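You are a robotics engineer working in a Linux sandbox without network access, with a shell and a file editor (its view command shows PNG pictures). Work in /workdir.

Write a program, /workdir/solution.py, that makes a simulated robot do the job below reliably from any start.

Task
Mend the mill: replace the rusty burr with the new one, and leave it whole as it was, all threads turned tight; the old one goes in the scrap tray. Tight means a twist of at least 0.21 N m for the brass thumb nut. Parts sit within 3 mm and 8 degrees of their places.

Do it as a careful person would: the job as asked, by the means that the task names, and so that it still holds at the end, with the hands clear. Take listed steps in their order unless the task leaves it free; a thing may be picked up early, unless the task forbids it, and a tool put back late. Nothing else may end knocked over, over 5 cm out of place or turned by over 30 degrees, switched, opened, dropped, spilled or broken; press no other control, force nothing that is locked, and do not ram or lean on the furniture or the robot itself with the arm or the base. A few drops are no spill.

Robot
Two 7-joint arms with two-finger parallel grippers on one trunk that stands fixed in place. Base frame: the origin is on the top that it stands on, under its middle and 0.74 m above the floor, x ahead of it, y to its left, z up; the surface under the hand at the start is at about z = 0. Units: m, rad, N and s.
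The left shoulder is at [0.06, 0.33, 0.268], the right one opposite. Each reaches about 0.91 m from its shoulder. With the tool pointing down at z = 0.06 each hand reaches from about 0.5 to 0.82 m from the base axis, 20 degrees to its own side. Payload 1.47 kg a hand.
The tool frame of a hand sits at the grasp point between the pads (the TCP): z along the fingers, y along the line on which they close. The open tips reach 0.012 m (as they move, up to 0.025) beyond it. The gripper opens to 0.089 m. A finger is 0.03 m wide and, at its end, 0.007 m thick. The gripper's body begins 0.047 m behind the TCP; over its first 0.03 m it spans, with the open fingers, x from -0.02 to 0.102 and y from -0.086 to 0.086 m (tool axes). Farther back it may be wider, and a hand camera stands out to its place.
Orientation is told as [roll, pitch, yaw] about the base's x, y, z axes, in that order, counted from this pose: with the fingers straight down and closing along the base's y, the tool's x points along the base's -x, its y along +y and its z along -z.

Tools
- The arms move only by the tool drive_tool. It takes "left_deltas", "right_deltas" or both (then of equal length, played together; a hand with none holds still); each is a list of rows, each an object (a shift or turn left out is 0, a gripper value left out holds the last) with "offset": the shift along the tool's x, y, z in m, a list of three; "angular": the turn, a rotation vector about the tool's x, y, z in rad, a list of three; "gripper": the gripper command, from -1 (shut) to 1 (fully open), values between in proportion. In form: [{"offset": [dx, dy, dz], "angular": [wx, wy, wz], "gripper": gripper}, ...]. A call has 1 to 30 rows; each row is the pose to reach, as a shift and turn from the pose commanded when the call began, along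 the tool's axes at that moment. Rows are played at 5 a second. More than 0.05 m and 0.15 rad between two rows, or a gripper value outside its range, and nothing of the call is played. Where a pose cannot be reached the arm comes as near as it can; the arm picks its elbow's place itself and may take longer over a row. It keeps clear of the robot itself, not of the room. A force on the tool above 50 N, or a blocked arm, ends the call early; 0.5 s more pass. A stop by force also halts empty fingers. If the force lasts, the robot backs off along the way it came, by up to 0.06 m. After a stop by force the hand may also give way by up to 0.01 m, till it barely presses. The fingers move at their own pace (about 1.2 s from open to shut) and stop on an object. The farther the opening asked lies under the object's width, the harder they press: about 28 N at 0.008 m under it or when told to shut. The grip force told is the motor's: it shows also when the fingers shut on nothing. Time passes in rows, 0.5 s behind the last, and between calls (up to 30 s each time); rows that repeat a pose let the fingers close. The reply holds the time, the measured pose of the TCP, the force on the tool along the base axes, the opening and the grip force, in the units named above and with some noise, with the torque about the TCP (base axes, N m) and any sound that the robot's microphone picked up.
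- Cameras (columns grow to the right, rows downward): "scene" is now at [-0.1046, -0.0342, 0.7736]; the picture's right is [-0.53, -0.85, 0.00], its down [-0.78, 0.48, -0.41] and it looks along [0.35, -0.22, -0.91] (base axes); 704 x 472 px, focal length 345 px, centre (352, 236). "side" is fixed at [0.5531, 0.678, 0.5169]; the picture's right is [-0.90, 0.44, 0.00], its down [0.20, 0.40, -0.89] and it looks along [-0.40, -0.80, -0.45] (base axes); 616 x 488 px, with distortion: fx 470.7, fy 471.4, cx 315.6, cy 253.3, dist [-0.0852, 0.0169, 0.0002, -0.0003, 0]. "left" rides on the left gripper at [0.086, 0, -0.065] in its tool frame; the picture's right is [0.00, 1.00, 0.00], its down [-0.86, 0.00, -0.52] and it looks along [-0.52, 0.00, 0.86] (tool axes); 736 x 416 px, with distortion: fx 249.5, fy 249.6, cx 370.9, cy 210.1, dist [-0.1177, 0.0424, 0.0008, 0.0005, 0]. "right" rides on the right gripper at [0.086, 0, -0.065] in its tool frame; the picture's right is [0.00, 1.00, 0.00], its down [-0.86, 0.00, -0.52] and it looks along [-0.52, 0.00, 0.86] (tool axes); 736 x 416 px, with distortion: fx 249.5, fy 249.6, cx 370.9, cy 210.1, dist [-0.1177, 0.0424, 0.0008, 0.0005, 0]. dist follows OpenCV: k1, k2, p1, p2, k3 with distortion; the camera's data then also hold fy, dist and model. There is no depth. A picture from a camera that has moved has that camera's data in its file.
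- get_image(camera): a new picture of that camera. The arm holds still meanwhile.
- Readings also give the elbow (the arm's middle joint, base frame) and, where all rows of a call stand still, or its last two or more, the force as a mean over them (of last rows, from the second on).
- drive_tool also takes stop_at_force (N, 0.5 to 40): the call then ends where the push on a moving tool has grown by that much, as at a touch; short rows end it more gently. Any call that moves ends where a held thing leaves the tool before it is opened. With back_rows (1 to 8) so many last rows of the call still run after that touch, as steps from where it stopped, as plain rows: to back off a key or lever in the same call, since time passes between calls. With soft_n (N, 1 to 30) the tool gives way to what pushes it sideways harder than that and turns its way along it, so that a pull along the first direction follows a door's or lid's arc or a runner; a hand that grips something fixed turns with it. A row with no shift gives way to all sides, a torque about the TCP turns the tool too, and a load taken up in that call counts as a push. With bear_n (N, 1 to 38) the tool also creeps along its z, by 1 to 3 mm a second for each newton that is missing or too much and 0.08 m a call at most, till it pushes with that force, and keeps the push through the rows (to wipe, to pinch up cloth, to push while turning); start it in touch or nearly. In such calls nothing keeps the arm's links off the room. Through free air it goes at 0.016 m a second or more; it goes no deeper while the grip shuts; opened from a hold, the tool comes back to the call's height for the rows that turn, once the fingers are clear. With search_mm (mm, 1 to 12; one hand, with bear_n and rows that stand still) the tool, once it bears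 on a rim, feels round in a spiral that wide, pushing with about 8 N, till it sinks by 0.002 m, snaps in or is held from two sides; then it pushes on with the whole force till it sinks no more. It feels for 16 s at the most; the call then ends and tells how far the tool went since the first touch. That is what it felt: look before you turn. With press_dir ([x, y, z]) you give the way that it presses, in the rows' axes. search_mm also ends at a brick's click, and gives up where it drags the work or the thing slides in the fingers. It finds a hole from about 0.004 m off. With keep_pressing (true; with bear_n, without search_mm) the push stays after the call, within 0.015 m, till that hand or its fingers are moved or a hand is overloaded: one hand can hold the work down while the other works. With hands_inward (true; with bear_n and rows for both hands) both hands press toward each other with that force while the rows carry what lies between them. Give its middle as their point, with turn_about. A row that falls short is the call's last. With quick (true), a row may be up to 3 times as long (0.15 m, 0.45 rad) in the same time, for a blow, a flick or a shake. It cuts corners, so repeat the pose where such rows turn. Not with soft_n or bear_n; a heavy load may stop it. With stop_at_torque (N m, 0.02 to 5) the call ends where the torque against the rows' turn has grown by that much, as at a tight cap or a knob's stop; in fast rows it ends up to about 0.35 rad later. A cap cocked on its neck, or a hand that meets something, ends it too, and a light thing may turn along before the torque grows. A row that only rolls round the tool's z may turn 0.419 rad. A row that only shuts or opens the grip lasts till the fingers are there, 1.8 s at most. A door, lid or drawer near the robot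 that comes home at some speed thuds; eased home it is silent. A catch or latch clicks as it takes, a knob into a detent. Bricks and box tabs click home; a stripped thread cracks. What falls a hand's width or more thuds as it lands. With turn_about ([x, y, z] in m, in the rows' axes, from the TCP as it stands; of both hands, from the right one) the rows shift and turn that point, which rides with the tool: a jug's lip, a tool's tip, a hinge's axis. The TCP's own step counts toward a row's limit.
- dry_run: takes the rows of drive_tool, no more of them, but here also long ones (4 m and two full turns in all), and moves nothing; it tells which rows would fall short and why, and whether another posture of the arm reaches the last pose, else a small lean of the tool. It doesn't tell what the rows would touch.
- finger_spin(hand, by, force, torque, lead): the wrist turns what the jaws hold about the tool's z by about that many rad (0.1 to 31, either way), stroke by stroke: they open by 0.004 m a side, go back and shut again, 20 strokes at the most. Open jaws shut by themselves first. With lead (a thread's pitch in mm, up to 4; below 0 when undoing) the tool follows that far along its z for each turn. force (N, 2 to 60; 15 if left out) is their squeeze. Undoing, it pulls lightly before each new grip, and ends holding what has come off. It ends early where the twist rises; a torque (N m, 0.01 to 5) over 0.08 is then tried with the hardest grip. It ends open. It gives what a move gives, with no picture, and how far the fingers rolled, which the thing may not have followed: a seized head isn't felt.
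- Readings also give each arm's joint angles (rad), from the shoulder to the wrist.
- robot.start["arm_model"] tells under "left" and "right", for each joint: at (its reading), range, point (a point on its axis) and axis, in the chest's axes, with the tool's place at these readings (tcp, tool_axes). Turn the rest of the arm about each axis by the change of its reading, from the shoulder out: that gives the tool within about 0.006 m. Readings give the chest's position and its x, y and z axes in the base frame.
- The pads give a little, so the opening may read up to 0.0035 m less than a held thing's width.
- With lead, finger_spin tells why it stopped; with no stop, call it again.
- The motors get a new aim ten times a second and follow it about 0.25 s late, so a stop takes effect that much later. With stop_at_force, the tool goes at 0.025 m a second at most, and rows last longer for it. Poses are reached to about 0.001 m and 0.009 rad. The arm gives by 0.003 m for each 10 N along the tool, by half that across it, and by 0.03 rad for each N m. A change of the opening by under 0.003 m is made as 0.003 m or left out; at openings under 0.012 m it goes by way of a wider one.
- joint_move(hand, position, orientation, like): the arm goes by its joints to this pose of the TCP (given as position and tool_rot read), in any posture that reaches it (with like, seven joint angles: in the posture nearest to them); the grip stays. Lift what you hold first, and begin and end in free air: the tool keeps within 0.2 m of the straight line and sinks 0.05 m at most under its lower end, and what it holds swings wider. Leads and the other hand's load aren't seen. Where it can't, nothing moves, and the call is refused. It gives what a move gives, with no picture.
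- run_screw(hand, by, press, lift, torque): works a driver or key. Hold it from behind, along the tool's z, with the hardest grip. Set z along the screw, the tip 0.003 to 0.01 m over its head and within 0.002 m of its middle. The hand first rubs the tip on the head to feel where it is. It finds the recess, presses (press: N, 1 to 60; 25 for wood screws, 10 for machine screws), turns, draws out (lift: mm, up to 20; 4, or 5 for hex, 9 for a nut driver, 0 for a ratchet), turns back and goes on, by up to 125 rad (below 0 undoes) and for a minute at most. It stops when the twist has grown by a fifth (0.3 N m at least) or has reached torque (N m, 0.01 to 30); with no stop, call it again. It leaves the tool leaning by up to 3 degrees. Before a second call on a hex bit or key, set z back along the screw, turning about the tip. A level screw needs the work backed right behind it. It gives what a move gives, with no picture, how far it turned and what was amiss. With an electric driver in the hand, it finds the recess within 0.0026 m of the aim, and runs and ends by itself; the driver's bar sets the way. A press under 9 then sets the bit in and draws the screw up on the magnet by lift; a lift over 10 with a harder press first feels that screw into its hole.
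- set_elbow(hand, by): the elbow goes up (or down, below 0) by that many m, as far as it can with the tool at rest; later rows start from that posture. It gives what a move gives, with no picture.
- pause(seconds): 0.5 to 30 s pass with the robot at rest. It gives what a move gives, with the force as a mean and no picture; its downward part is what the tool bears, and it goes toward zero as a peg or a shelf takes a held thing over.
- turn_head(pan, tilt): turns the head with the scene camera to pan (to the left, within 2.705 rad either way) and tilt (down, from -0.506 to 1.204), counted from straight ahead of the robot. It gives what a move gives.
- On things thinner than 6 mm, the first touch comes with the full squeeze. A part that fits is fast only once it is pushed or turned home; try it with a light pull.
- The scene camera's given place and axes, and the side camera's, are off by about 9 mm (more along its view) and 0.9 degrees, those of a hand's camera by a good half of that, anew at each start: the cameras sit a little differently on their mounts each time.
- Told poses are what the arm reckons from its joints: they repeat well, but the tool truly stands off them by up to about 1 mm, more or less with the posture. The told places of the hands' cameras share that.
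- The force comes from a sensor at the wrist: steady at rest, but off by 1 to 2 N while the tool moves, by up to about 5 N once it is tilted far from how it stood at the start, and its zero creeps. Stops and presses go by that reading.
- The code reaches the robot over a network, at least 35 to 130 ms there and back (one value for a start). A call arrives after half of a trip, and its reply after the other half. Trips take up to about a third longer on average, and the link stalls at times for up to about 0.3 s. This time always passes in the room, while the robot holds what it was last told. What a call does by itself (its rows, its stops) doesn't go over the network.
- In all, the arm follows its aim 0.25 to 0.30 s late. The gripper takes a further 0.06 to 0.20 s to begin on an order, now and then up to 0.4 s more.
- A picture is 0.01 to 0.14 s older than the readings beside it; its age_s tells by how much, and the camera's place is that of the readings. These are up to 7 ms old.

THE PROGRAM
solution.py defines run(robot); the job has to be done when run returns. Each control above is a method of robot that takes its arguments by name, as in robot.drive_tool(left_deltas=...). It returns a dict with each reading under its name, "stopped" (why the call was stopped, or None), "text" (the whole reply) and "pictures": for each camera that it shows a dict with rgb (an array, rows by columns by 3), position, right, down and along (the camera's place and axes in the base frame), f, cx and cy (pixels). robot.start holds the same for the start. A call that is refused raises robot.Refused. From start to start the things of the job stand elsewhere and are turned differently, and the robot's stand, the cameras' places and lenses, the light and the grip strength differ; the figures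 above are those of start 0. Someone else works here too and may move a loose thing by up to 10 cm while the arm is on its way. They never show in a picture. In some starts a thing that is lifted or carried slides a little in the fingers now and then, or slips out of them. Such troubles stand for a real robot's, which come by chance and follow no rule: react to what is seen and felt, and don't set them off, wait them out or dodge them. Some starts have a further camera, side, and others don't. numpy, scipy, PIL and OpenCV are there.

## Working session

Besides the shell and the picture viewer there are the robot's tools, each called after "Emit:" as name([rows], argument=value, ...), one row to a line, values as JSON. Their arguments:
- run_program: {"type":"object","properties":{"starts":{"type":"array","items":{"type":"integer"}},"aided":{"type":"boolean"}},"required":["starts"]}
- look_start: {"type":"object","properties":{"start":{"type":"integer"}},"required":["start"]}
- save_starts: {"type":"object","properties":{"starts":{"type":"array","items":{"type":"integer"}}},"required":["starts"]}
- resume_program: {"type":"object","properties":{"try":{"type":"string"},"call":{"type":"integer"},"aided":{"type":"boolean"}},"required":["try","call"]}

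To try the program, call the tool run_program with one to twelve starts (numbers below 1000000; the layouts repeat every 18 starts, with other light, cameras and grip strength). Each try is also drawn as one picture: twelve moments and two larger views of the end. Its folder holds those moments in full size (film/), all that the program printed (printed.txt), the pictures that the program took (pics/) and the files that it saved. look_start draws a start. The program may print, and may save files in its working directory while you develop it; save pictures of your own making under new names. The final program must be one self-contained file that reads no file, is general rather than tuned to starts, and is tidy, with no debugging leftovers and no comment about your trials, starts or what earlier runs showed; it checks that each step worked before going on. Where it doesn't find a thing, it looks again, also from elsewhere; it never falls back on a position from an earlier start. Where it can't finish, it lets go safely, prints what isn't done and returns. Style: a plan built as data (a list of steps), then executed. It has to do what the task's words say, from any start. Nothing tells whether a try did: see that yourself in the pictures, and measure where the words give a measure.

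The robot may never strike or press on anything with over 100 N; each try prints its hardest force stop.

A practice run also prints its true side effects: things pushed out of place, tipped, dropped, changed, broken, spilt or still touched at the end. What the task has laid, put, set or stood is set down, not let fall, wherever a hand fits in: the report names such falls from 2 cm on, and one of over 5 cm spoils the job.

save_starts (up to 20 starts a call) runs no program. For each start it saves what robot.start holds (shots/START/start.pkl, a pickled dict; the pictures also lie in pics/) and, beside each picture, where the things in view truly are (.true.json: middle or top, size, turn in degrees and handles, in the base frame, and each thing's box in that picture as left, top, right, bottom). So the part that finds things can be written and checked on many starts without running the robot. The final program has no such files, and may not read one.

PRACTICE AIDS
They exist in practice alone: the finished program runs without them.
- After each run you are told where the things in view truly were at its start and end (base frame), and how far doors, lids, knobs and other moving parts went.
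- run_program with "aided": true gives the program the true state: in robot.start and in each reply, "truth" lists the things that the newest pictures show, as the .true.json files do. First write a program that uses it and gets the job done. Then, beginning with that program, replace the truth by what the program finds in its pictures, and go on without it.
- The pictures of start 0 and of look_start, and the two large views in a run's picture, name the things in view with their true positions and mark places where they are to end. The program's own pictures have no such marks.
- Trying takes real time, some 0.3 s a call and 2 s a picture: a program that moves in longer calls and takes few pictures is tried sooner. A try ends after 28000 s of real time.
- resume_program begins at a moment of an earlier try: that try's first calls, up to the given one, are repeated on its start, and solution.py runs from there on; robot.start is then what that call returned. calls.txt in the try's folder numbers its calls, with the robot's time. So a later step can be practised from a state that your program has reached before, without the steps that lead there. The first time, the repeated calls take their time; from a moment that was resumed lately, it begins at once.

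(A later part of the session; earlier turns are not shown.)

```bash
        """Moves gently toward the goal; tells whether it met something."""
        return self.follow(straight(self.aim, goal, step), stop_at_force=force)

    def arc(self, goal, height):
        """Poses round the shoulder, at least this high, from above the hand to above the goal."""
        start, end = to_polar(self.aim, self.shoulder), to_polar(goal, self.shoulder)
        start[3] = self.twist + wrap(start[3] - self.twist)
        start[2], end[2] = max(start[2], height), max(end[2], height)
        by = end - start
        length = math.hypot(by[0], by[2], by[1] * max(start[0], end[0]))
        angle = abs(by[1] + by[3]) + math.hypot(*by[4:]) + abs(by[1]) * max(math.hypot(*start[4:]), math.hypot(*end[4:]))
        count = max(1, math.ceil(length / 0.04), math.ceil(angle / 0.13))
        return [from_polar(*(start + by * k / count), self.shoulder) for k in range(count + 1)]

    def travel(self, arc, goal):
        """Rises to the arc, follows it and sinks to the goal."""
        if arc[0].p[2] > self.aim.p[2] + 0.002:
            self.line(arc[0])
        self.follow(arc[1:])
        if arc[-1].p[2] > goal.p[2] + 0.0005:
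            self.line(goal)

    def reaches(self, poses):
        poses = poses[::-1][::math.ceil(len(poses) / 30)][::-1]
        return "every row is in reach" in self.robot.dry_run(**{self.hand + "_deltas": self.rows(poses)})["text"]

    def straighten(self, goal):
        """Goes by the joints to a plumb pose, with the elbow up and in line."""
        _, azimuth, _, twist, *_ = to_polar(goal)
        orientation = Rotation.from_matrix(goal.R @ FINGERS_DOWN).as_euler("xyz").tolist()
        self.note(self.robot.joint_move(hand=self.hand, position=goal.p.tolist(), orientation=orientation,
                                        like=[azimuth, -0.4, 0, 2.2, 0, 1.4, -twist]))
        self.aim = self.tool

    def set_jaws(self, opening):
        self.hold = None
        self.drive([{"gripper": min(1.0, opening / 0.089 * 2 - 1)}])

    def roll(self, by, step=0.4, rise=0.0, **options):
        """Turns a plumb tool about itself, anticlockwise as seen from above; tells whether it was stopped."""
        count = max(1, math.ceil(abs(by) / step))
        for done in range(0, count, 30):
            shares = np.arange(1, min(30, count - done) + 1) / count
            if self.drive([{"offset": [0, 0, -rise * k], "angular": [0, 0, -by * k]} for k in shares], **options):
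                return True
        return False
E
cat > src/e_scene.py <<'E'


# ------------------------------------------------------------------ what is where, and where the hand fits

UPRIGHT = 0.15          # a thing tilted less than this stands
CLEAR_OF_ALL = 0.29     # nothing else on the table is taller
JAW_PLAY = 0.018        # how much wider than a part the jaws open


def clearance(points, bodies):
    """The least distance of the points from the table and the bodies, as far as that is small."""
    least = points[:, 2].min() - 0.001
    for shape, pose in bodies:
        local = pose.to_local(points)
        near = local[np.linalg.norm(local - shape.middle, axis=1) < shape.radius + 0.04]
        least = min(least, shape.distance(near).min()) if len(near) else least
    return least


def approach(grasp):
    """The poses on the way to a grasp; backwards, they are the way from it."""
    return [grasp.raised(0.04).advanced(-0.08), grasp.raised(0.04), grasp]


def strain(tool):
    """How awkward a tool pose is for the arm."""
    twist, wrist = abs(to_polar(tool)[3]), gap(tool.advanced(-0.25).p, SHOULDER)
    return 0.05 * twist + 2 * max(0, twist - 2.6) + 25 * max(0, 0.21 - wrist, wrist - 0.68)


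class Scene:
    """The poses of the things as last seen, and the one that the hand holds."""

    def __init__(self):
        self.where = {}
        self.table = None
        self.held = None        # the thing, and its pose in the tool frame
        self.in_hand = None

    def bodies(self, *but):
        bodies = [(thing.shape, pose) for thing, pose in self.where.items() if thing not in but]
        return bodies + ([(SPINDLE, self.where[MILL])] if MILL in self.where and MILL not in but else [])

    def move_mill(self, pose):
        """Takes a new pose of the mill, and of the parts that sit on it."""
        old = self.where[MILL]
        pose = pose.turned((wrap(pose.yaw - old.yaw, MILL.period) + old.yaw - pose.yaw) * UP)
        for thing in [thing for thing in self.where if thing is MILL or self.on_spindle(thing)]:
            self.where[thing] = pose @ old.inverse() @ self.where[thing]

    def on_spindle(self, thing):
        pose = self.where[thing]
        return gap(pose.p, self.where[MILL].p) < 0.006 and pose.tilt < 2 * UPRIGHT

    def in_tray(self, thing):
        middle = self.where[thing].to_world(thing.shape.middle)
        return bool((abs(self.where[TRAY].to_local(middle)) < (0.05, 0.04, 0.04)).all())

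    def on_table(self, thing):
        """Whether a thing rests on the bare table, out of the way."""
        corners = self.where[thing].to_world(thing.shape.corners)
        return corners[:, 2].min() < 0.003 and clearance(corners + 0.02 * UP, self.bodies(thing)) > 0.008

    def hand(self, tool, opening):
        """Points of the hand and of what it holds."""
        points = [finger_points(round(opening, 3)), WRIST]
        return tool.to_world(np.vstack(points + ([self.in_hand.to_world(self.held.shape.corners)] if self.held else [])))

    def room(self, points):
        """How far the points keep from things that are not known, such as the leaflet."""
        low = points[points[:, 2] < CLEAR_OF_ALL]
        return 0.1 if not len(low) else self.table.room(low).min() if self.table else 0.0

    def is_clear(self, tool, opening):
        points = self.hand(tool, opening)
        return clearance(points, self.bodies()) > 0.03 and self.room(points) > 0.005

    def crowding(self, tool, opening, others):
        """How close the hand comes to other things at a pose and on the way to it."""
        points = np.vstack([pose.to_world(WRIST) for pose in approach(tool)]
                           + [tool.raised(0.03).to_world(finger_points(opening))])
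        return 15 * max(0, 0.02 - clearance(points, others)) + 10 * max(0, 0.03 - self.room(points))

    @staticmethod
    def closings(grip, pose):
        """The lines on which the fingers can close on a grip."""
        axis = UP if pose.tilt < UPRIGHT else pose.R[:, 2]
        if grip.across:
            first, turns = pose.R @ grip.across, (0, math.pi)
        else:
            first, turns = pose.R[:, 0] if pose.tilt < UPRIGHT else np.cross(UP, axis), np.arange(24) * math.pi / 12
        lines = [turn(angle * axis) @ unit(first - (first @ axis) * axis) for angle in turns]
        return [line for line in lines if abs(line[2]) < 0.4]

    def grasps(self, thing, goal=None):
        """Tool poses and grips by which to take a thing, best first: plumb if it stands, else leaning to right it."""
        pose, others, found = self.where[thing], self.bodies(thing), []
        near = [body for body in self.bodies() if gap(body[1].p, pose.p) < 0.2]
        for grip in thing.grips:
            wide, shut = grip.width + JAW_PLAY, grip.width + 0.002
            fingers = np.vstack([finger_points(wide), finger_points(shut)])
            for line, lean in itertools.product(self.closings(grip, pose), np.arange(-6, 7) * 0.15):
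                z = turn(lean * line) @ unit(line * line[2] - UP)
                tool = Pose(pose.to_world(grip.middle), np.column_stack([np.cross(line, z), line, z]))
                tool = tool.advanced(grip.bite - tip_reach(shut))
                cost = strain(tool) + self.grasp_cost(thing, grip, tool, lean, goal)
                found.append((cost, tool, grip, fingers))
        ranked = []
        for cost, tool, grip, fingers in sorted(found, key=lambda entry: entry[0])[:120]:
            backs = [tool.advanced(-back) for back in np.arange(0, grip.bite, 0.002)]
            costs = [0.1 * k + 300 * max(0, 0.0005 - clearance(back.to_world(fingers), near)) for k, back in enumerate(backs)]
            tool = backs[np.argmin(costs)]
            ranked.append((cost + min(costs) + self.crowding(tool, grip.width + JAW_PLAY, others), tool, grip))
        return [entry[1:] for entry in sorted(ranked, key=lambda entry: entry[0])]

    def grasp_cost(self, thing, grip, tool, lean, goal):
        """What a grasp leaves to be done before the thing can be carried upright to its goal."""
        pose = self.where[thing]
        axis = tool.R.T @ pose.R[:, 2]
        cost = 0.7 * ((grip is thing.grips[0]) == (pose.tilt > 1.0)) + abs(tool.R[2, 1])
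        if pose.tilt < UPRIGHT:
            later = strain(goal @ pose.inverse() @ tool) if goal else 0
            return cost + later + (0.8 + abs(lean) if lean else 0)
        slant = math.acos(np.clip(-axis[2], -1, 1))
        return cost + 0.3 * slant + 0.3 * lean ** 2 + 1.5 * max(0, slant - (1.1 if axis[0] > 0 else 0.55))

    def free_spots(self, near):
        """A few places on the table with much room round them, within easy reach."""
        places = table_places(0.012, 0.02)
        places = places[abs(np.linalg.norm(places - SHOULDER, axis=1) - 0.41) < 0.12]
        room = np.min([self.table.room(places)] + [shape.distance(pose.to_local(places))
                                                   for shape, pose in self.bodies()], axis=0)
        score, spots = np.minimum(room, 0.12) - 0.05 * np.linalg.norm(places - near, axis=1), []
        for _ in range(4):
            spots.append(places[score.argmax()] * (1, 1, 0))
            score[np.linalg.norm(places - spots[-1], axis=1) < 0.08] = -1
        return spots

    def placings(self, spots, opening):
        """Tool poses that set the held thing down on one of the spots, best first: upright if it can be."""
        thing, others, found = self.held, self.bodies(), []
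        righting = between(self.in_hand.R[:, 2], -UP)
        slant, wide = np.linalg.norm(righting), round(opening + JAW_PLAY, 3)
        rests = [(0, 0), (0.18, 0.3), (0.36, 0.6)] + [(thing.lying + more, 2 + abs(more)) for more in (0, -0.3, 0.3)]
        for (rest, cost), (rank, spot), twist in itertools.product(rests, enumerate(spots), np.arange(-7, 8) * 0.37):
            if rest > slant + UPRIGHT or abs(slant - rest) > 1.2:
                continue
            tool = plumb(*spot, twist) @ Pose(R=turn(unit(righting) * (slant - rest)))
            part = tool @ self.in_hand
            tool = tool.shifted((spot - part.to_world(thing.shape.middle)) * (1, 1, 0))
            tool = tool.raised(spot[2] - part.to_world(thing.shape.corners)[:, 2].min())
            fall = max(0, spot[2] + 0.001 - self.hand(tool, opening)[:, 2].min())
            if fall < 0.014:
                outward = level(bearing(spot - SHOULDER))
                cost += 0.1 * rank + 40 * fall + 0.3 * (slant - rest) ** 2 + strain(tool)
                cost += 0.4 * max(0, tool.R[:, 2] @ outward) - 0.3 * part.R[:, 2] @ outward
                found.append((cost + 0.1 * abs(abs(twist) - 1.5) * (thing is CRANK), tool.raised(fall)))
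        ranked = [(cost + 3 * self.crowding(tool, wide, others), tool)
                  for cost, tool in sorted(found, key=lambda entry: entry[0])[:150]]
        return [tool for _, tool in sorted(ranked, key=lambda entry: entry[0])]
E
cat > src/f_job.py <<'E'


# ------------------------------------------------------------------ the job

SURVEY = [(0.40, -0.25, -0.2), (0.36, -0.5, 0.0), (0.36, 0.05, -0.6)]      # x, y and twist of the survey's views
WIDER_SURVEY = [(0.25, 0.16, 1.0), (0.52, -0.2, 2.4), (0.5, -0.5, -2.0), (0.2, -0.55, -0.8)]
SURVEY_HEIGHT = 0.38
SEEN, SURE = 0.3, 0.5   # how well a fit has to be borne out: where the thing is expected, and anywhere
STROKE = 5.4            # how far the wrist turns the nut at a time
TIGHT = 0.33            # N m


class Job:
    def __init__(self, robot):
        self.robot, self.arm, self.camera, self.scene = robot, Arm(robot, "right"), Camera(), Scene()
        self.lost = {}          # where each missing thing was last known to be

    # ---- moving

    def route(self, goal):
        """The lowest arc to the goal that is clear of everything."""
        for height in np.arange(0.1, 0.34, 0.02):
            arc = self.arm.arc(goal, height)
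            if all(self.scene.is_clear(pose, self.arm.opening) for pose in arc[::2] + arc[-1:]):
                break
        return arc

    def go(self, goal):
        self.arm.travel(self.route(goal), goal)

    def first_in_reach(self, tools):
        """The index of the first of these tool poses that the arm can get to."""
        for k, tool in enumerate(tools[:40]):
            way = approach(tool)
            arc = self.arm.arc(way[0], 0.24)
            if self.arm.reaches(arc[::3] + arc[-1:] + way):
                return k
        self.straighten()
        raise Setback("the arm cannot get there")

    def straighten(self):
        radius, azimuth, *_ = to_polar(self.arm.tool)
        goal = from_polar(np.clip(radius, 0.32, 0.55), azimuth, 0.33, 0.0)
        self.go(goal)
        self.arm.straighten(goal)

    # ---- seeing

    def view(self):
        picture = self.robot.get_image(camera="right")["pictures"]["right"]
        return View(self.camera, picture, self.arm.tool, self.arm.opening)

    def views_from(self, tools):
        views = []
        for tool in tools:
            arc = self.route(tool)
            if self.arm.reaches(arc):
                self.arm.travel(arc, tool)
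                views.append(self.view())
        return views

    def sweep(self, places):
        return self.views_from([plumb(x, y, SURVEY_HEIGHT, twist) for x, y, twist in places])

    def look_round(self, point):
        """Views of a point from three sides, from as low as is safe."""
        radius, azimuth = gap(point, SHOULDER), bearing(point - SHOULDER)
        twists = (-0.8, 0, 0.8) if radius < 0.27 else (-1.6, 0, 1.6)
        for height in np.arange(point[2] + 0.11, 0.36, 0.02):
            tools = [from_polar(np.clip(radius, 0.25, 0.64), azimuth, height, twist) for twist in twists]
            if all(self.scene.is_clear(tool, self.arm.opening) for tool in tools):
                break
        return self.views_from(tools if self.arm.twist < 0 else tools[::-1])

    def candidates(self, thing, views):
        """Places where the views suggest that the thing may be."""
        scene, (_, middle, radius) = self.scene, thing.mark
        places = table_places(0.016 if thing.grips else middle[2], 0.005)
        places = places[scene.table.room(places) > -0.03 - radius]
        if thing.grips:
            steps = np.arange(-18, 19) * 0.005
            places = np.vstack([places, grid(steps, steps, np.arange(0.095, 0.19, 0.01)) + scene.where[MILL].p])
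        for shape, pose in scene.bodies(thing):
            places = places[shape.distance(pose.to_local(places)) > 0.004]
        return sightings(views, thing, places, scene.bodies(thing), 4)

    def identify(self, thing, views):
        """Checks the candidates in the views, from close by if need be; returns the thing's pose or None."""
        others = self.scene.bodies(thing)
        for place in self.candidates(thing, views):
            nearest = sorted(views, key=lambda view: np.linalg.norm(view.eye.p - place))[:4]
            pose, credit = recognise(nearest, thing, place, others)
            if credit < SURE:
                close = self.look_round(place)
                pose, credit = recognise(close, thing, place, others) if close else (None, 0)
            if credit > SEEN + 0.05:
                return pose
        return None

    def search(self, thing, near=None, views=()):
        """Looks for a thing: in the given views, round where it was last, then all over the table."""
        rounds = [lambda: views, lambda: self.look_round(near) if near is not None else (),
                  lambda: self.sweep(SURVEY), lambda: self.sweep(WIDER_SURVEY)]
        for look in rounds:
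            if (seen := look()) and (pose := self.identify(thing, seen)):
                return pose
        raise Setback(f"the {thing.name} is not to be seen")

    def find(self, thing):
        if thing not in self.scene.where:
            self.scene.where[thing] = self.search(thing, self.lost.get(thing))
        return self.scene.where[thing]

    def confirm(self, thing, view=None):
        """Measures a thing anew where it should be; if it is not there, forgets it."""
        scene, view = self.scene, view or self.view()
        pose, others = scene.where[thing], scene.bodies(thing)
        others += scene.held.body(view.tool @ scene.in_hand) if scene.held else []
        if thing.grips and scene.on_spindle(thing):
            found, credit = track([view], thing, pose, ON_SPINDLE, others, pose.R)
        else:
            found, credit = track([view], thing, pose, ON_TABLE, others)
        if credit < (SEEN if pose.p[2] < 0.05 else SEEN / 2):
            if thing is not MILL:
                self.lost[thing] = scene.where.pop(thing).p
            raise Setback(f"the {thing.name} is not where it was")
        if thing is MILL:
            scene.move_mill(found)
        else:
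            scene.where[thing] = found
        return scene.where[thing]

    def check_hold(self, view):
        """Measures how the part sits in the fingers; tells whether that worked."""
        scene = self.scene
        pose, credit = track([view], scene.held, view.tool @ scene.in_hand, IN_HAND, (), view.tool.R)
        if credit > SEEN:
            scene.in_hand = view.tool.inverse() @ pose
        return credit > SEEN

    # ---- handling

    def grasp(self, thing, goal=None):
        """Closes the fingers on a thing, following it by sight on the way down."""
        scene, arm = self.scene, self.arm
        planned = self.find(thing)
        grasps = scene.grasps(thing, goal)
        tool, grip = grasps[self.first_in_reach([tool for tool, _ in grasps])]
        arm.set_jaws(grip.width + JAW_PLAY)
        self.go(approach(tool)[0])
        for stage in (1, 2, 2):
            pose = self.confirm(thing)
            tool = tool.shifted(pose.to_world(grip.middle) - planned.to_world(grip.middle))
            if grip.across:
                tool = tool.turned(wrap(pose.yaw - planned.yaw) * UP, pose.to_world(grip.middle))
            planned = pose
            if arm.touch(approach(tool)[stage], 6, 0.005) and apart(arm.tool, tool)[0] > 0.005:
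                self.lost[thing] = scene.where.pop(thing).p
                raise Setback(f"the fingers met something on the way to the {thing.name}")
        arm.set_jaws(0)
        if not -0.004 < arm.opening - grip.width < 0.003:
            self.lost[thing] = scene.where.pop(thing).p
            raise Setback(f"the fingers did not close on the {thing.name} as they should")

    def pick(self, thing, goal=None):
        scene, arm = self.scene, self.arm
        self.grasp(thing, goal)
        in_hand, start = arm.tool.inverse() @ scene.where[thing], arm.aim
        rise = SPINDLE_TOP + 0.01 - scene.where[thing].p[2] if scene.on_spindle(thing) else 0.04
        if thing is NUT and scene.on_spindle(NUT):
            self.undo_thread()
            start = arm.aim
        del scene.where[thing]
        scene.held, scene.in_hand, arm.hold = thing, in_hand, arm.opening
        if arm.touch(start.raised(rise), 12, 0.005):
            raise Setback(f"the {thing.name} is caught")
        if start.R[2, 2] > -0.99:
            arm.line(arm.aim.advanced(-0.08))

    def release(self):
        """Opens the fingers and draws the hand back."""
        scene, arm = self.scene, self.arm
        scene.where[scene.held], scene.held = arm.tool @ scene.in_hand, None
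        arm.set_jaws(arm.opening + JAW_PLAY)
        arm.follow([pose for a, b in itertools.pairwise(approach(arm.aim)[::-1]) for pose in straight(a, b, 0.02)])

    def set_down(self, spots):
        """Sets the held thing down, upright if it can be, and sees where it has come to rest."""
        scene, arm, thing = self.scene, self.arm, self.scene.held
        self.check_hold(self.view())
        tools = scene.placings(spots, arm.opening)
        tool = tools[self.first_in_reach(tools)]
        self.go(approach(tool)[0])
        arm.line(tool.raised(0.03))
        if not arm.touch(tool.raised(-0.015), 3):
            raise Setback(f"the {thing.name} did not touch down")
        self.release()
        pose, floor = scene.where[thing], spots[0][2]
        if pose.tilt < 0.6:
            scene.where[thing] = pose.turned(between(pose.R[:, 2], UP)).at_height(floor)
        try:
            self.confirm(thing)
        except Setback:
            self.find(thing)
        if tool.R[2, 2] > -0.95:
            self.straighten()

    def take_upright(self, thing, goal=None):
        """Gets a thing into the hand so that it hangs upright from a plumb tool, by its first grip."""
        scene = self.scene
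        for _ in range(5):
            if not scene.held:
                self.pick(thing, goal)
            pivot = scene.in_hand.to_world(thing.pivot)
            if math.pi - scene.in_hand.tilt < UPRIGHT and math.hypot(*pivot[:2]) < 0.01 and pivot[2] < 0.027:
                return
            self.set_down(scene.free_spots(self.arm.tool.p))
        raise Setback(f"the {thing.name} will not stand upright")

    # ---- the thread

    def regrip(self, twist, height):
        """Takes the nut anew, with the wrist wound to this twist."""
        arm, (x, y, _) = self.arm, self.scene.where[MILL].p
        arm.set_jaws(0.04)
        arm.roll(twist - arm.twist)
        arm.line(plumb(x, y, height, arm.twist))
        arm.set_jaws(0)
        if abs(arm.opening - NUT.grips[0].width) > 0.003:
            self.lost[NUT] = self.scene.where.pop(NUT).p
            raise Setback("the thumb nut is not between the fingers")

    def is_caught(self):
        """Whether the thread holds the nut against a light pull."""
        start = self.arm.aim
        caught = self.arm.touch(start.raised(0.005), 4, 0.002)
        if caught:
            self.arm.line(start)
        return caught

    def undo_thread(self):
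        arm, rise, height = self.arm, PITCH * STROKE / (2 * math.pi), self.arm.aim.p[2]
        for stroke in range(14):
            if not self.is_caught():
                return
            self.regrip(-STROKE / 2, height + stroke * rise)
            slowly = 0 if stroke else 0.2
            if slowly:
                arm.roll(slowly, 0.02)
            arm.roll(STROKE - slowly, rise=rise)
        raise Setback("the thumb nut does not come off")

    # ---- the steps of the plan

    def park_left_arm(self):
        left = Arm(self.robot, "left")
        radius, azimuth, _, twist, *_ = to_polar(left.tool, left.shoulder)
        goal = from_polar(0.3, 0.62, 0.44, twist, shoulder=left.shoulder)
        left.travel(left.arc(goal, 0.44), goal)

    def survey(self):
        """Finds the mill, sets the camera's mount right on it, and finds the tray and the new burr."""
        self.scene = scene = Scene()
        arm = self.arm
        arm.line(arm.aim.at_height(max(arm.aim.p[2], SURVEY_HEIGHT)))
        arm.straighten(plumb(*SURVEY[0][:2], SURVEY_HEIGHT, SURVEY[0][2]))
        views = self.sweep(SURVEY + (WIDER_SURVEY if self.camera.mount else []))
        mill = spot_mill(views)
        if mill is None:
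            raise Setback("the mill is not to be seen")
        arm.set_jaws(0.05)
        for height, twist in ((0.31, 2.0), (0.24, 0.0), (0.205, -2.0)):
            goal = plumb(*mill.p[:2], height, twist)
            arm.travel(arm.arc(goal, height), goal)
            views.append(self.view())
            mill = centre_on_nut(views, mill)
            if views[-1].patch("brass", mill.to_world((SEAT[NUT] + 0.011) * UP), 0.016) is None:
                raise Setback("the thumb nut is not to be seen")
        mill, quality = fit(views, whole_mill(mill), mill, ON_TABLE, (), (10, 8, 6, 4, 3, 3, 2, 1.5), calibrate=True)
        if quality < 0.45:
            raise Setback("the mill is not seen clearly")
        scene.where = {MILL: mill} | {part: mill.raised(SEAT[part]) for part in (OLD_BURR, CRANK, NUT)}
        scene.table = Table(views, scene.bodies())
        for thing in (TRAY, NEW_BURR):
            scene.where[thing] = self.search(thing, views=views)
        scene.table = Table(views, scene.bodies())

    def lay_aside(self, thing):
        scene = self.scene
        if not scene.held:
            self.find(thing)
            if scene.on_table(thing):
                return
            self.pick(thing)
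        self.set_down(scene.free_spots(self.arm.tool.p))
        if not scene.on_table(thing):
            raise Setback(f"the {thing.name} is not on the table")

    def scrap(self, thing):
        scene = self.scene
        self.take_upright(thing)
        self.go(plumb(*self.find(TRAY).p[:2], 0.18, 0.0))
        self.set_down([self.confirm(TRAY).p + TRAY_FLOOR * UP])
        if not scene.in_tray(thing):
            raise Setback(f"the {thing.name} is not in the tray")

    def hover(self, thing, goals):
        """Carries the part to just above the spindle, lined up with the handiest of its poses on the mill."""
        scene, arm = self.scene, self.arm
        above = SPINDLE_TOP + 0.012
        goal = min(goals, key=lambda goal: strain(scene.where[MILL] @ goal @ scene.in_hand.inverse()))
        self.go(scene.where[MILL] @ goal.at_height(above) @ scene.in_hand.inverse())
        view = self.view()
        if not self.check_hold(view):
            self.set_down(scene.free_spots(arm.tool.p))
            raise Setback(f"the {thing.name} does not sit well in the fingers")
        tool = self.confirm(MILL, view) @ goal @ scene.in_hand.inverse()
        arm.line(tool.raised(above - goal.p[2]))
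        return tool

    def lower(self, tool, tolerance):
        """Lowers the part till it bears; feels for the hole if it stays too high. Tells whether it is down."""
        arm = self.arm
        for feel in (True, True, False):
            arm.touch(Pose(np.append(arm.aim.p[:2], tool.p[2] - 0.005), arm.aim.R), 4)
            if arm.tool.p[2] < tool.p[2] + tolerance:
                return True
            if feel:
                arm.drive([{}] * 3, bear_n=5, search_mm=3)
        return False

    def seat_burr(self, burr):
        scene = self.scene
        self.take_upright(burr)
        tool = self.hover(burr, [standing(0, 0, SEAT[burr], k * burr.period) for k in range(6)])
        if not self.lower(tool, 0.004):
            raise Setback(f"the {burr.name} does not go down the spindle")
        self.release()
        self.arm.line(self.arm.aim.at_height(0.2))
        self.check_seat(burr)

    def seat_crank(self):
        scene, arm = self.scene, self.arm
        self.take_upright(CRANK, scene.where[MILL].raised(SEAT[CRANK]))
        offset = wrap(scene.where[NEW_BURR].yaw - scene.where[MILL].yaw, NEW_BURR.period)
        tool = self.hover(CRANK, [standing(0, 0, SEAT[CRANK], offset)])
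        if not self.lower(tool, 0.004):
            raise Setback("the crank does not go onto the burr")
        if abs(offset) > 0.02:
            arm.follow(straight(arm.aim, arm.aim.turned(-offset * UP, scene.where[MILL].p), angle_step=0.03), stop_at_torque=0.3)
        self.release()
        self.check_seat(CRANK)

    def check_seat(self, part):
        pose = self.confirm(part)
        if not self.scene.on_spindle(part) or abs(pose.p[2] - SEAT[part]) > 0.003:
            raise Setback(f"the {part.name} is not in its place")

    def screw_on(self):
        """Starts the nut on the thread and runs it down till it meets the crank."""
        scene, arm = self.scene, self.arm
        self.take_upright(NUT)
        mill = scene.where[MILL]
        wound = (mill.inverse() @ plumb(*mill.p, STROKE / 2) @ scene.in_hand).yaw
        tool = self.hover(NUT, [standing(0, 0, SPINDLE_TOP, wound)])
        if not self.lower(tool, 0.002):
            raise Setback("the thumb nut does not go onto the spindle")
        arm.drive([{}] * 5, bear_n=3)
        axis = scene.where[MILL].p
        for _ in range(2):
            arm.follow([arm.aim.turned(-k * STROKE / 40 * UP, axis) for k in range(1, 21)], bear_n=3)
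        if not self.is_caught():
            raise Setback("the thread does not take the thumb nut")
        scene.where[NUT], scene.held = arm.tool @ scene.in_hand, None
        drop, height = PITCH * STROKE / (2 * math.pi), scene.where[NUT].p[2] + 0.027
        for stroke in range(10):
            self.regrip(STROKE / 2, max(height - stroke * drop, SEAT[NUT] + 0.027))
            if arm.roll(-STROKE, 0.4 if stroke < 4 else 0.12, -drop, stop_at_torque=0.1):
                break
        arm.set_jaws(0.05)
        arm.line(arm.aim.at_height(0.21))
        scene.where[NUT] = scene.where[MILL].raised(SEAT[NUT])
        self.check_seat(NUT)

    def tighten(self):
        """Twists the nut till it bears the torque without turning on."""
        arm = self.arm
        self.grasp(NUT)
        for _ in range(8):
            self.regrip(1.0, SEAT[NUT] + 0.027)
            if arm.roll(-0.6, 0.02, stop_at_torque=TIGHT) and arm.twist > 0.85:
                break
        else:
            raise Setback("the thumb nut does not get tight")
        arm.set_jaws(0.05)
        arm.line(arm.aim.at_height(0.22))

    def withdraw(self):
        self.go(plumb(*self.arm.tool.p[:2], SURVEY_HEIGHT, 0.0))

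    # ---- when things go wrong

    def recover(self):
        """Finds out whether the part is still in the hand, and gets the hand clear."""
        scene, arm = self.scene, self.arm
        if scene.held:
            arm.set_jaws(0)
            arm.hold = arm.opening if arm.opening > 0.005 else None
            if not arm.hold:
                self.lost[scene.held], scene.held = arm.tool.p * (1, 1, 0), None
        if not scene.held:
            arm.set_jaws(max(arm.opening + JAW_PLAY, 0.05))
        if not scene.is_clear(arm.tool, arm.opening):
            arm.touch(arm.aim.raised(0.04), 15, 0.005)

    def attempt(self, action, *things):
        """Carries out a step, taking it up again after each setback; tells whether it is done."""
        for number in range(8):
            try:
                if number:
                    self.recover()
                action(self, *things)
                return True
            except (Setback, self.robot.Refused) as setback:
                print(f"setback: {setback}")
        return False

    def let_go(self):
        if self.scene.held:
            self.attempt(Job.lay_aside, self.scene.held)
        self.attempt(Job.withdraw)


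PLAN = [
    ("move the left arm out of the way", Job.park_left_arm),
    ("find the mill, the scrap tray and the new burr", Job.survey),
    ("unscrew the thumb nut and lay it aside", Job.lay_aside, NUT),
    ("lift the crank off and lay it aside", Job.lay_aside, CRANK),
    ("put the rusty burr in the scrap tray", Job.scrap, OLD_BURR),
    ("put the new burr on the spindle", Job.seat_burr, NEW_BURR),
    ("put the crank back on", Job.seat_crank),
    ("screw the thumb nut back on", Job.screw_on),
    ("tighten the thumb nut", Job.tighten),
    ("take the hand away", Job.withdraw),
]


def run(robot):
    job = Job(robot)
    for number, (_, action, *things) in enumerate(PLAN):
        if not job.attempt(action, *things):
            job.let_go()
            print("Not done: " + "; ".join(step[0] for step in PLAN[number:]))
            return
    print("The mill is mended.")
E
sed -i 's/^import math$/import itertools\nimport math/' src/a_geom.py
cat > dev/hooks.py <<'E'


# ================= development hooks (not part of the final program) =================
import pickle, sys, time, traceback
LOG = open('log.txt', 'w'); TRUTH = {}; STATE = dict(n=0, clock=0.0, last=None, fresh={}); _print = print
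TN = {NUT: 'brass thumb nut', CRANK: 'mill crank', OLD_BURR: 'rusty burr', NEW_BURR: 'new burr', MILL: 'coffee mill', TRAY: 'scrap tray'}
MID = {NUT: (0, 0, 0.0085), CRANK: (0.038, 0, 0.021), OLD_BURR: (0, 0, 0.0285), NEW_BURR: (0, 0, 0.0285), MILL: (0, 0, 0.083), TRAY: (0, 0, 0.0125)}
def log(*a): _print(f"[{STATE['clock']:.0f}]", *a, file=LOG, flush=True)
def print(*a): log('!!', *a); _print(f"[{STATE['clock']:.0f}]", str(a[0])[:90])
def fm(v, k=1, n=0): return '(' + ','.join(f'{x * k:.{n}f}' for x in v) + ')'
def says(th, ps):
    t = STATE['fresh'].get(TN[th]); s = f'{th.name} {fm(ps.p, 1000)} y{math.degrees(ps.yaw):.0f} t{math.degrees(ps.tilt):.0f}'
    if t: s += ' err' + fm(np.r_[(ps.to_world(MID[th]) - t['centre']) * 1000, math.degrees(wrap(ps.yaw - math.radians(t['yaw']), th.period)) if th.period else 0, math.degrees(ps.tilt) - t['tilt']], 1, 1)
    return s
class Spy:
    def __init__(s, robot): s.r = robot; s.start = robot.start; s.Refused = robot.Refused; STATE['last'] = robot.start; s.calls = 0
    def __getattr__(s, name):
        def call(**kw):
            s.calls += 1
            r = getattr(s.r, name)(**kw)
            if name == 'get_image':
                STATE['n'] += 1; STATE['fresh'] = {t['name']: t for t in r.get('truth') or []}; tag = sys._getframe(2).f_code.co_name
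                pickle.dump(dict(pic=r['pictures']['right'], last={k: v for k, v in STATE['last'].items() if k != 'pictures'}, truth=r.get('truth')), open(f"x_{STATE['n']:03d}_{tag}.pkl", 'wb'))
                log(f"  #{s.calls} pic {STATE['n']} {tag}")
            elif name == 'dry_run':
                if 'every row' not in r['text']: log(f'  #{s.calls} dry', r['text'][:170].replace('\n', ' '))
            else:
                STATE['last'] = r; STATE['clock'] = r['clock']; rows = kw.get('right_deltas') or []
                f = sys._getframe(1)
                while f.f_code.co_name in ('drive', 'follow'): f = f.f_back
                c = to_polar(Pose(r['right_position'], Rotation.from_euler('xyz', r['right_tool_rot']).as_matrix() @ FINGERS_DOWN))
                log(f"  #{s.calls} {f.f_code.co_name}/{len(rows)} p{fm(r['right_position'], 1000, 1)} tw{c[3]:.2f} ln{fm(c[4:], 1, 2)} F{fm(r['right_force'], 1, 1)} Tz{r['right_torque'][2]} w{r['right_width'] * 1000:.1f} q3={r['right_joint angles'][2]:.1f}", str(r['stopped'] or '').replace('stopped in row', 'S').replace(' (right hand)', '')[:60])
            return r
        return call
def spied(name):
    f = globals()[name]
    def g(views, thing, *a, **k):
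        t0 = time.process_time(); pose, credit = f(views, thing, *a, **k); log(f'    {name}', says(thing, pose), f'credit {credit:.2f} {time.process_time() - t0:.1f}s'); return pose, credit
    globals()[name] = g
spied('track'); spied('recognise')
_attempt = Job.attempt
def attempt(self, action, *things):
    log('==', action.__name__, *[t.name for t in things]); ok = _attempt(self, action, *things)
    if action is Job.survey and ok: log('   ', says(MILL, self.scene.where[MILL]), fm(self.camera.mount.p, 1000, 1))
    pickle.dump(dict(mount=self.camera.mount and (self.camera.mount.p, self.camera.mount.R), table=self.camera.table, where={t.name: (p.p, p.R) for t, p in self.scene.where.items()}, rooms=self.scene.table and self.scene.table.rooms), open(f"state_{action.__name__}.pkl", 'wb'))
    return ok
Job.attempt = attempt
_run = run
def run(robot):
    try: _run(Spy(robot))
    except Exception: log(traceback.format_exc()); _print('EXC', traceback.format_exc()[-300:])
    _print(f"t={STATE['clock']:.0f} pics={STATE['n']} cpu={time.process_time():.0f}")
E
cat > dev/mk.sh <<'E'
#!/bin/bash
cd /workdir; cat src/[a-f]_*.py "$@" > solution.py; python3 -m pyflakes solution.py 2>/dev/null | head; python3 -c "import ast;ast.parse(open('solution.py').read())"; wc -l solution.py
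E
chmod +x dev/mk.sh; dev/mk.sh dev/hooks.py; python3 --version
sed -i 's/\[a-c\]_/[a-f]_/' dev/off.py
cd dev; cat > t10.py <<'E'
from off import *
cam,m=cams()[0]
V = [load(cam, f) for f in files('012_start0', 's0', 's1', 's2', 'm0', 'm1', 'm2', 'm3')]
t0=time.time(); print(spot_mill(V[:3]).p*1000, time.time()-t0)
sc=Scene(); sc.where={MILL:m}|{p:m.raised(SEAT[p]) for p in (OLD_BURR,CRANK,NUT)}
for th in (TRAY,NEW_BURR): sc.where[th]=next(true(v, th) for v in V if true(v, th))
sc.table=Table(V,sc.bodies())
def show(th,n=3):
    t0=time.time(); G=sc.grasps(th); print(th.name,len(G),f'{time.time()-t0:.1f}s')
    for t,g in G[:n]: print('   ',np.round(to_polar(t),3).tolist(),g.width)
    return G[0][0]
def place(th,t):
    p=sc.where.pop(th); sc.held=th; sc.in_hand=t.inverse()@p
    t0=time.time(); S=sc.free_spots(t.p); P=sc.placings(S,th.grips[0].width); print('  place',len(P),np.round(S,2).tolist(),f'{time.time()-t0:.1f}s')
    for t in P[:3]: print('      ',np.round(to_polar(t),3).tolist(), round((t@sc.in_hand).tilt,2), round((t@sc.in_hand).to_world(th.shape.corners)[:,2].min(),4))
    sc.held=None; sc.where[th]=P[0]@sc.in_hand
for th in (NUT,CRANK,OLD_BURR,NEW_BURR): place(th,show(th))
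def lie(th,tilt,way,x,y):
    p=Pose((x,y,0),turn(way*UP)@turn([tilt,0,0])); sc.where[th]=p.raised(-p.to_world(th.shape.corners)[:,2].min())
for th,tilt in ((NEW_BURR,1.77),(NUT,1.57),(NUT,3.14),(CRANK,1.5)):
  for way in (0,2):
    lie(th,tilt,way,0.4,-0.25); print('tilt',tilt,end=' '); place(th,show(th,2))
E
python3 t10.py
```

```text
1423 solution.py
Python 3.13.15
[196. -72.   0.] 1.3617603778839111
thumb nut 120 2.1s
    [0.294, 1.082, 0.181, -0.063, 0.0, 0.0] 0.03
    [0.294, 1.082, 0.181, 0.199, 0.0, 0.0] 0.03
    [0.294, 1.082, 0.181, -0.325, 0.0, 0.0] 0.03
  place 60 [[0.32, 0.07, 0.0], [0.14, 0.13, 0.0], [0.26, 0.15, 0.0], [0.06, 0.15, 0.0]] 0.1s
       [0.477, 0.994, 0.028, 0.0, 0.0, 0.0] 0.0 0.001
       [0.477, 0.994, 0.028, 0.37, 0.0, 0.0] 0.0 0.001
       [0.477, 0.994, 0.028, 0.74, 0.0, 0.0] 0.0 0.001
crank 52 0.7s
    [0.294, 1.082, 0.166, 1.246, 0.0, 0.0] 0.033
    [0.294, 1.082, 0.166, -1.896, 0.0, 0.0] 0.033
    [0.279, 0.808, 0.182, -0.05, 0.0, 0.0] 0.023
  place 60 [[0.12, 0.11, 0.0], [0.18, 0.17, 0.0], [0.42, -0.23, 0.0], [0.4, -0.31, 0.0]] 0.1s
       [0.449, 1.519, 0.027, 1.396, 0.0, 0.0] 0.0 0.001
       [0.449, 1.351, 0.027, -1.396, 0.0, 0.0] 0.0 0.001
       [0.462, 1.509, 0.027, 1.037, 0.0, 0.0] 0.0 0.001
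rusty burr 120 1.4s
    [0.294, 1.082, 0.15, -0.063, 0.0, 0.0] 0.023
    [0.294, 1.082, 0.15, 0.199, 0.0, 0.0] 0.023
    [0.294, 1.082, 0.15, 0.461, 0.0, 0.0] 0.023
  place 60 [[0.42, -0.23, 0.0], [0.4, -0.31, 0.0], [0.48, -0.33, 0.0], [0.42, -0.39, 0.0]] 0.1s
       [0.374, 0.271, 0.056, 0.0, 0.0, 0.0] 0.0 0.001
       [0.374, 0.271, 0.056, -0.37, 0.0, 0.0] 0.0 0.001
       [0.374, 0.271, 0.056, 0.37, 0.0, 0.0] 0.0 0.001
new burr 120 0.7s
    [0.235, 0.426, 0.057, -0.129, 0.0, 0.0] 0.023
    [0.235, 0.426, 0.057, 0.133, 0.0, 0.0] 0.023
    [0.235, 0.426, 0.057, -0.391, 0.0, 0.0] 0.023
  place 60 [[0.42, -0.39, 0.0], [0.5, -0.37, 0.0], [0.42, -0.47, 0.0], [0.5, -0.45, 0.0]] 0.1s
       [0.365, -0.165, 0.056, 0.0, 0.0, 0.0] 0.0 0.001
       [0.365, -0.165, 0.056, -0.37, 0.0, 0.0] 0.0 0.001
       [0.365, -0.165, 0.056, 0.37, 0.0, 0.0] 0.0 0.001
tilt 1.77 new burr 78 0.6s
    [0.341, 0.083, 0.031, -1.654, 0.598, -0.05] 0.023
    [0.342, 0.094, 0.031, -1.665, 0.448, -0.042] 0.023
  place 150 [[0.42, -0.39, 0.0], [0.5, -0.37, 0.0], [0.48, -0.45, 0.0], [0.56, -0.43, 0.0]] 0.2s
       [0.371, -0.218, 0.049, 1.903, 1.106, 0.381] 0.0 0.001
       [0.364, -0.221, 0.049, 1.536, 1.169, -0.041] 0.0 0.001
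       [0.378, -0.208, 0.049, 2.263, 0.901, 0.747] 0.0 0.001
tilt 1.77 new burr 78 0.6s
    [0.397, 0.255, 0.026, 0.174, -0.104, 0.591] 0.023
    [0.402, 0.243, 0.032, 0.213, 0.142, 0.63] 0.023
  place 150 [[0.48, -0.37, 0.0], [0.42, -0.43, 0.0], [0.54, -0.43, 0.0], [0.48, -0.49, 0.0]] 0.2s
       [0.426, -0.128, 0.047, 1.883, 1.113, 0.36] 0.0 0.001
       [0.421, -0.13, 0.047, 1.515, 1.168, -0.065] 0.0 0.001
       [0.378, -0.309, 0.047, 1.888, 1.112, 0.365] 0.0 0.001
tilt 1.57 thumb nut 78 0.4s
    [0.345, 0.169, 0.031, -1.739, 0.591, -0.101] 0.03
    [0.345, 0.173, 0.035, -1.744, 0.443, -0.078] 0.03
  place 150 [[0.42, -0.51, 0.0], [0.52, -0.51, 0.0], [0.42, -0.59, 0.0], [0.5, -0.59, 0.0]] 0.2s
       [0.401, -0.504, 0.028, 1.52, 0.969, -0.049] 0.0 0.0061
       [0.416, -0.484, 0.028, 2.61, 0.491, 0.836] 0.0 0.0061
       [0.401, -0.497, 0.03, 1.514, 0.789, -0.045] 0.18 0.0035
tilt 1.57 thumb nut 78 0.5s
    [0.363, 0.238, 0.033, 0.191, -0.028, 0.147] 0.03
    [0.369, 0.242, 0.028, 0.188, -0.112, 0.589] 0.03
  place 120 [[0.42, -0.51, 0.0], [0.52, -0.51, 0.0], [0.42, -0.59, 0.0], [0.5, -0.59, 0.0]] 0.2s
       [0.401, -0.5, 0.027, 1.516, 1.058, -0.058] 0.36 0.0049
       [0.392, -0.439, 0.027, -0.765, -0.734, -0.765] 0.36 0.0049
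       [0.415, -0.482, 0.027, 2.608, 0.539, 0.913] 0.36 0.0049
tilt 3.14 thumb nut 120 0.7s
    [0.343, 0.22, 0.028, -2.576, 0.16, -0.254] 0.03
    [0.355, 0.241, 0.028, 0.544, -0.156, 0.256] 0.03
  place 60 [[0.42, -0.51, 0.0], [0.52, -0.51, 0.0], [0.42, -0.59, 0.0], [0.5, -0.59, 0.0]] 0.1s
       [0.387, -0.48, 0.03, 0.386, 0.365, -0.898] 1.87 0.001
       [0.39, -0.434, 0.03, -0.769, -0.675, -0.697] 1.87 0.001
       [0.401, -0.506, 0.03, 1.522, 0.969, -0.047] 1.87 0.001
tilt 3.14 thumb nut 120 0.7s
    [0.344, 0.218, 0.028, -2.406, 0.201, -0.223] 0.03
    [0.356, 0.24, 0.028, 0.451, -0.131, 0.27] 0.03
  place 60 [[0.42, -0.51, 0.0], [0.52, -0.51, 0.0], [0.42, -0.59, 0.0], [0.5, -0.59, 0.0]] 0.1s
       [0.387, -0.48, 0.03, 0.386, 0.366, -0.901] 1.87 0.001
       [0.39, -0.434, 0.03, -0.769, -0.676, -0.698] 1.87 0.001
       [0.401, -0.506, 0.03, 1.522, 0.971, -0.047] 1.87 0.001
tilt 1.5 crank 26 0.2s
    [0.423, 0.114, 0.031, -1.684, 0.298, -0.034] 0.023
    [0.422, 0.107, 0.032, -1.678, 0.447, -0.048] 0.023
  place 150 [[0.56, -0.49, 0.0], [0.46, -0.65, 0.0], [0.32, 0.07, 0.0], [0.38, -0.67, 0.0]] 0.2s
       [0.482, -0.324, 0.039, 1.494, 1.017, -0.078] 0.18 0.001
       [0.469, -0.66, 0.034, 1.095, 1.067, -0.549] 0.0 0.001
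       [0.519, 0.966, 0.034, -2.191, -0.976, 0.698] 0.0 0.001
tilt 1.5 crank 26 0.2s
    [0.375, 0.459, 0.031, -0.03, 0.009, 0.3] 0.023
    [0.378, 0.458, 0.032, -0.029, 0.013, 0.45] 0.023
  place 150 [[0.32, 0.07, 0.0], [0.28, 0.15, 0.0], [0.56, -0.49, 0.0], [0.14, 0.13, 0.0]] 0.2s
       [0.519, 0.966, 0.034, -2.191, -0.976, 0.698] 0.0 0.001
       [0.51, 1.054, 0.034, -1.17, -1.105, -0.469] 0.0 0.001
       [0.561, 1.195, 0.034, -1.164, -1.102, -0.474] 0.0 0.001
```

```bash
cd /workdir; sed -i 's/for more in (0, -0.3, 0.3)\]/for more in np.arange(-2, 3) * 0.15]/; s/np.minimum(room, 0.12) - 0.05/np.minimum(room, 0.15) - 0.05/' src/e_scene.py; dev/mk.sh dev/hooks.py
```

```text
1423 solution.py
```

Emit:
run_program(starts=[0,3,9,15], aided=true)

```text
start 0: the program ran to its end; ended at 558 s after 319 calls; force stops 0; side effects: none; picture: runs/013_start0/film.png
truly, at the start (base frame, m): coffee mill middle [0.198, -0.071, 0.083], turned -47.0 degrees; new burr middle [0.274, -0.233, 0.029], turned -103.0 degrees; mill crank middle [0.225, -0.099, 0.161], turned -47.0 degrees; brass thumb nut middle [0.198, -0.071, 0.162], turned -47.0 degrees; rusty burr middle [0.198, -0.071, 0.123], turned -47.0 degrees; scrap top [0.24, -0.49, 0.004], turned -90.0 degrees; leaflet middle [0.533, 0.096, 0.133], turned -97.0 degrees; scrap tray middle [0.24, -0.49, 0.013], turned -90.0 degrees
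truly, at the end (base frame, m): coffee mill middle [0.198, -0.071, 0.083], turned -47.0 degrees; new burr middle [0.198, -0.071, 0.123], turned -48.0 degrees; mill crank middle [0.222, -0.1, 0.161], turned -50.0 degrees; brass thumb nut middle [0.198, -0.071, 0.162], turned -109.0 degrees; rusty burr middle [0.24, -0.492, 0.033], turned -149.0 degrees; scrap top [0.24, -0.49, 0.004], turned -90.0 degrees
[267] setback: the new burr is not where it was
[316] setback: the new burr is not in its place
[558] The mill is mended.
t=558 pics=52 cpu=46

start 3: the program ran to its end; ended at 1058 s after 582 calls; force stops 0; side effects: none; picture: runs/013_start3/film.png
truly, at the start (base frame, m): coffee mill middle [0.188, 0.016, 0.083], turned -92.0 degrees; new burr middle [0.308, -0.008, 0.029], turned 117.0 degrees; mill crank middle [0.187, -0.023, 0.161], turned -92.0 degrees; brass thumb nut middle [0.188, 0.016, 0.162], turned -92.0 degrees; rusty burr middle [0.188, 0.016, 0.123], turned -92.0 degrees; scrap top [0.336, -0.176, 0.004], turned -146.0 degrees; scrap tray middle [0.336, -0.176, 0.013], turned -146.0 degrees
truly, at the end (base frame, m): coffee mill middle [0.187, 0.016, 0.083], turned -92.0 degrees; new burr middle [0.187, 0.016, 0.123], turned -159.0 degrees; mill crank middle [0.18, -0.022, 0.161], turned -101.0 degrees; brass thumb nut middle [0.187, 0.016, 0.162], turned 33.0 degrees; rusty burr middle [0.336, -0.177, 0.033], turned -128.0 degrees; scrap top [0.336, -0.176, 0.004], turned -146.0 degrees; leaflet middle [0.546, 0.463, 0.133], turned -88.0 degrees; scrap tray middle [0.336, -0.176, 0.013], turned -146.0 degrees
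[181] setback: the part slipped in the fingers
[226] setback: the part slipped in the fingers
[251] setback: the crank is not where it was
[519] setback: the thread does not take the thumb nut
[744] setback: the thumb nut does not get tight
[837] setback: the thumb nut does not get tight
[931] setback: the thumb nut does not get tight
[1028] setback: the thumb nut does not get tight
[1058] The mill is mended.
t=1058 pics=76 cpu=90

start 9: the program ran to its end; ended at 632 s after 342 calls; force stops 0; side effects: none; picture: runs/013_start9/film.png
truly, at the start (base frame, m): coffee mill middle [0.219, -0.236, 0.083], turned -61.0 degrees; new burr middle [0.184, -0.436, 0.029], turned 61.0 degrees; mill crank middle [0.238, -0.27, 0.161], turned -61.0 degrees; brass thumb nut middle [0.219, -0.236, 0.162], turned -61.0 degrees; rusty burr middle [0.219, -0.236, 0.123], turned -61.0 degrees; scrap top [0.33, -0.442, 0.004], turned 84.0 degrees; scrap tray middle [0.33, -0.442, 0.013], turned 84.0 degrees; leaflet middle [0.487, 0.097, 0.133], turned -78.0 degrees
truly, at the end (base frame, m): coffee mill middle [0.219, -0.236, 0.083], turned -60.0 degrees; new burr middle [0.219, -0.235, 0.123], turned 179.0 degrees; mill crank middle [0.238, -0.269, 0.161], turned -60.0 degrees; brass thumb nut middle [0.219, -0.236, 0.162], turned -176.0 degrees; rusty burr middle [0.331, -0.444, 0.033], turned -113.0 degrees; scrap top [0.33, -0.442, 0.004], turned 84.0 degrees; scrap tray middle [0.33, -0.442, 0.013], turned 84.0 degrees
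[401] setback: the thread does not take the thumb nut
[431] setback: the thread does not take the thumb nut
[462] setback: the thread does not take the thumb nut
[632] The mill is mended.
t=632 pics=51 cpu=35

start 15: the program ran to its end; ended at 1072 s after 593 calls; force stops 2, the hardest at 73 N; side effects: none; picture: runs/013_start15/film.png
truly, at the start (base frame, m): coffee mill middle [0.229, 0.06, 0.083], turned -105.0 degrees; new burr middle [0.394, 0.186, 0.029], turned -110.0 degrees; mill crank middle [0.219, 0.023, 0.161], turned -105.0 degrees; brass thumb nut middle [0.229, 0.06, 0.162], turned -105.0 degrees; rusty burr middle [0.229, 0.06, 0.123], turned -105.0 degrees; scrap top [0.29, -0.19, 0.004], turned -90.0 degrees; scrap tray middle [0.29, -0.19, 0.013], turned -90.0 degrees
truly, at the end (base frame, m): coffee mill middle [0.229, 0.06, 0.083], turned -105.0 degrees; new burr middle [0.23, 0.06, 0.123], turned 7.0 degrees; mill crank middle [0.503, -0.221, 0.009], turned 85.0 degrees; brass thumb nut middle [0.499, -0.052, 0.009], turned 94.0 degrees; rusty burr middle [0.292, -0.188, 0.033], turned -126.0 degrees; scrap top [0.29, -0.19, 0.004], turned -90.0 degrees; leaflet middle [0.46, 0.543, 0.133], turned -107.0 degrees; scrap tray middle [0.29, -0.19, 0.013], turned -90.0 degrees
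[279] setback: the part slipped in the fingers
[279] setback: stopped in row 1 (right hand): the held thing left the tool; the commanded pose i
[350] setback: the new burr is not where it was
[445] setback: the part slipped in the fingers
[493] setback: stopped in row 10 (right hand): the force on the tool passed its limit at 71 N (t
[532] setback: stopped in row 10 (right hand): the force on the tool passed its limit at 73 N (t
[669] setback: the part slipped in the fingers
[799] setback: the crank is not where it was
[845] setback: the crank is not where it was
[887] setback: the crank is not where it was
[930] setback: the crank is not where it was
[974] setback: the crank is not where it was
[1022] setback: the crank is not where it was
[1067] setback: the crank is not where it was
[1072] Not done: put the crank back on; screw the thumb nut back on; tighten the thumb nut; take 
t=1072 pics=143 cpu=265
```

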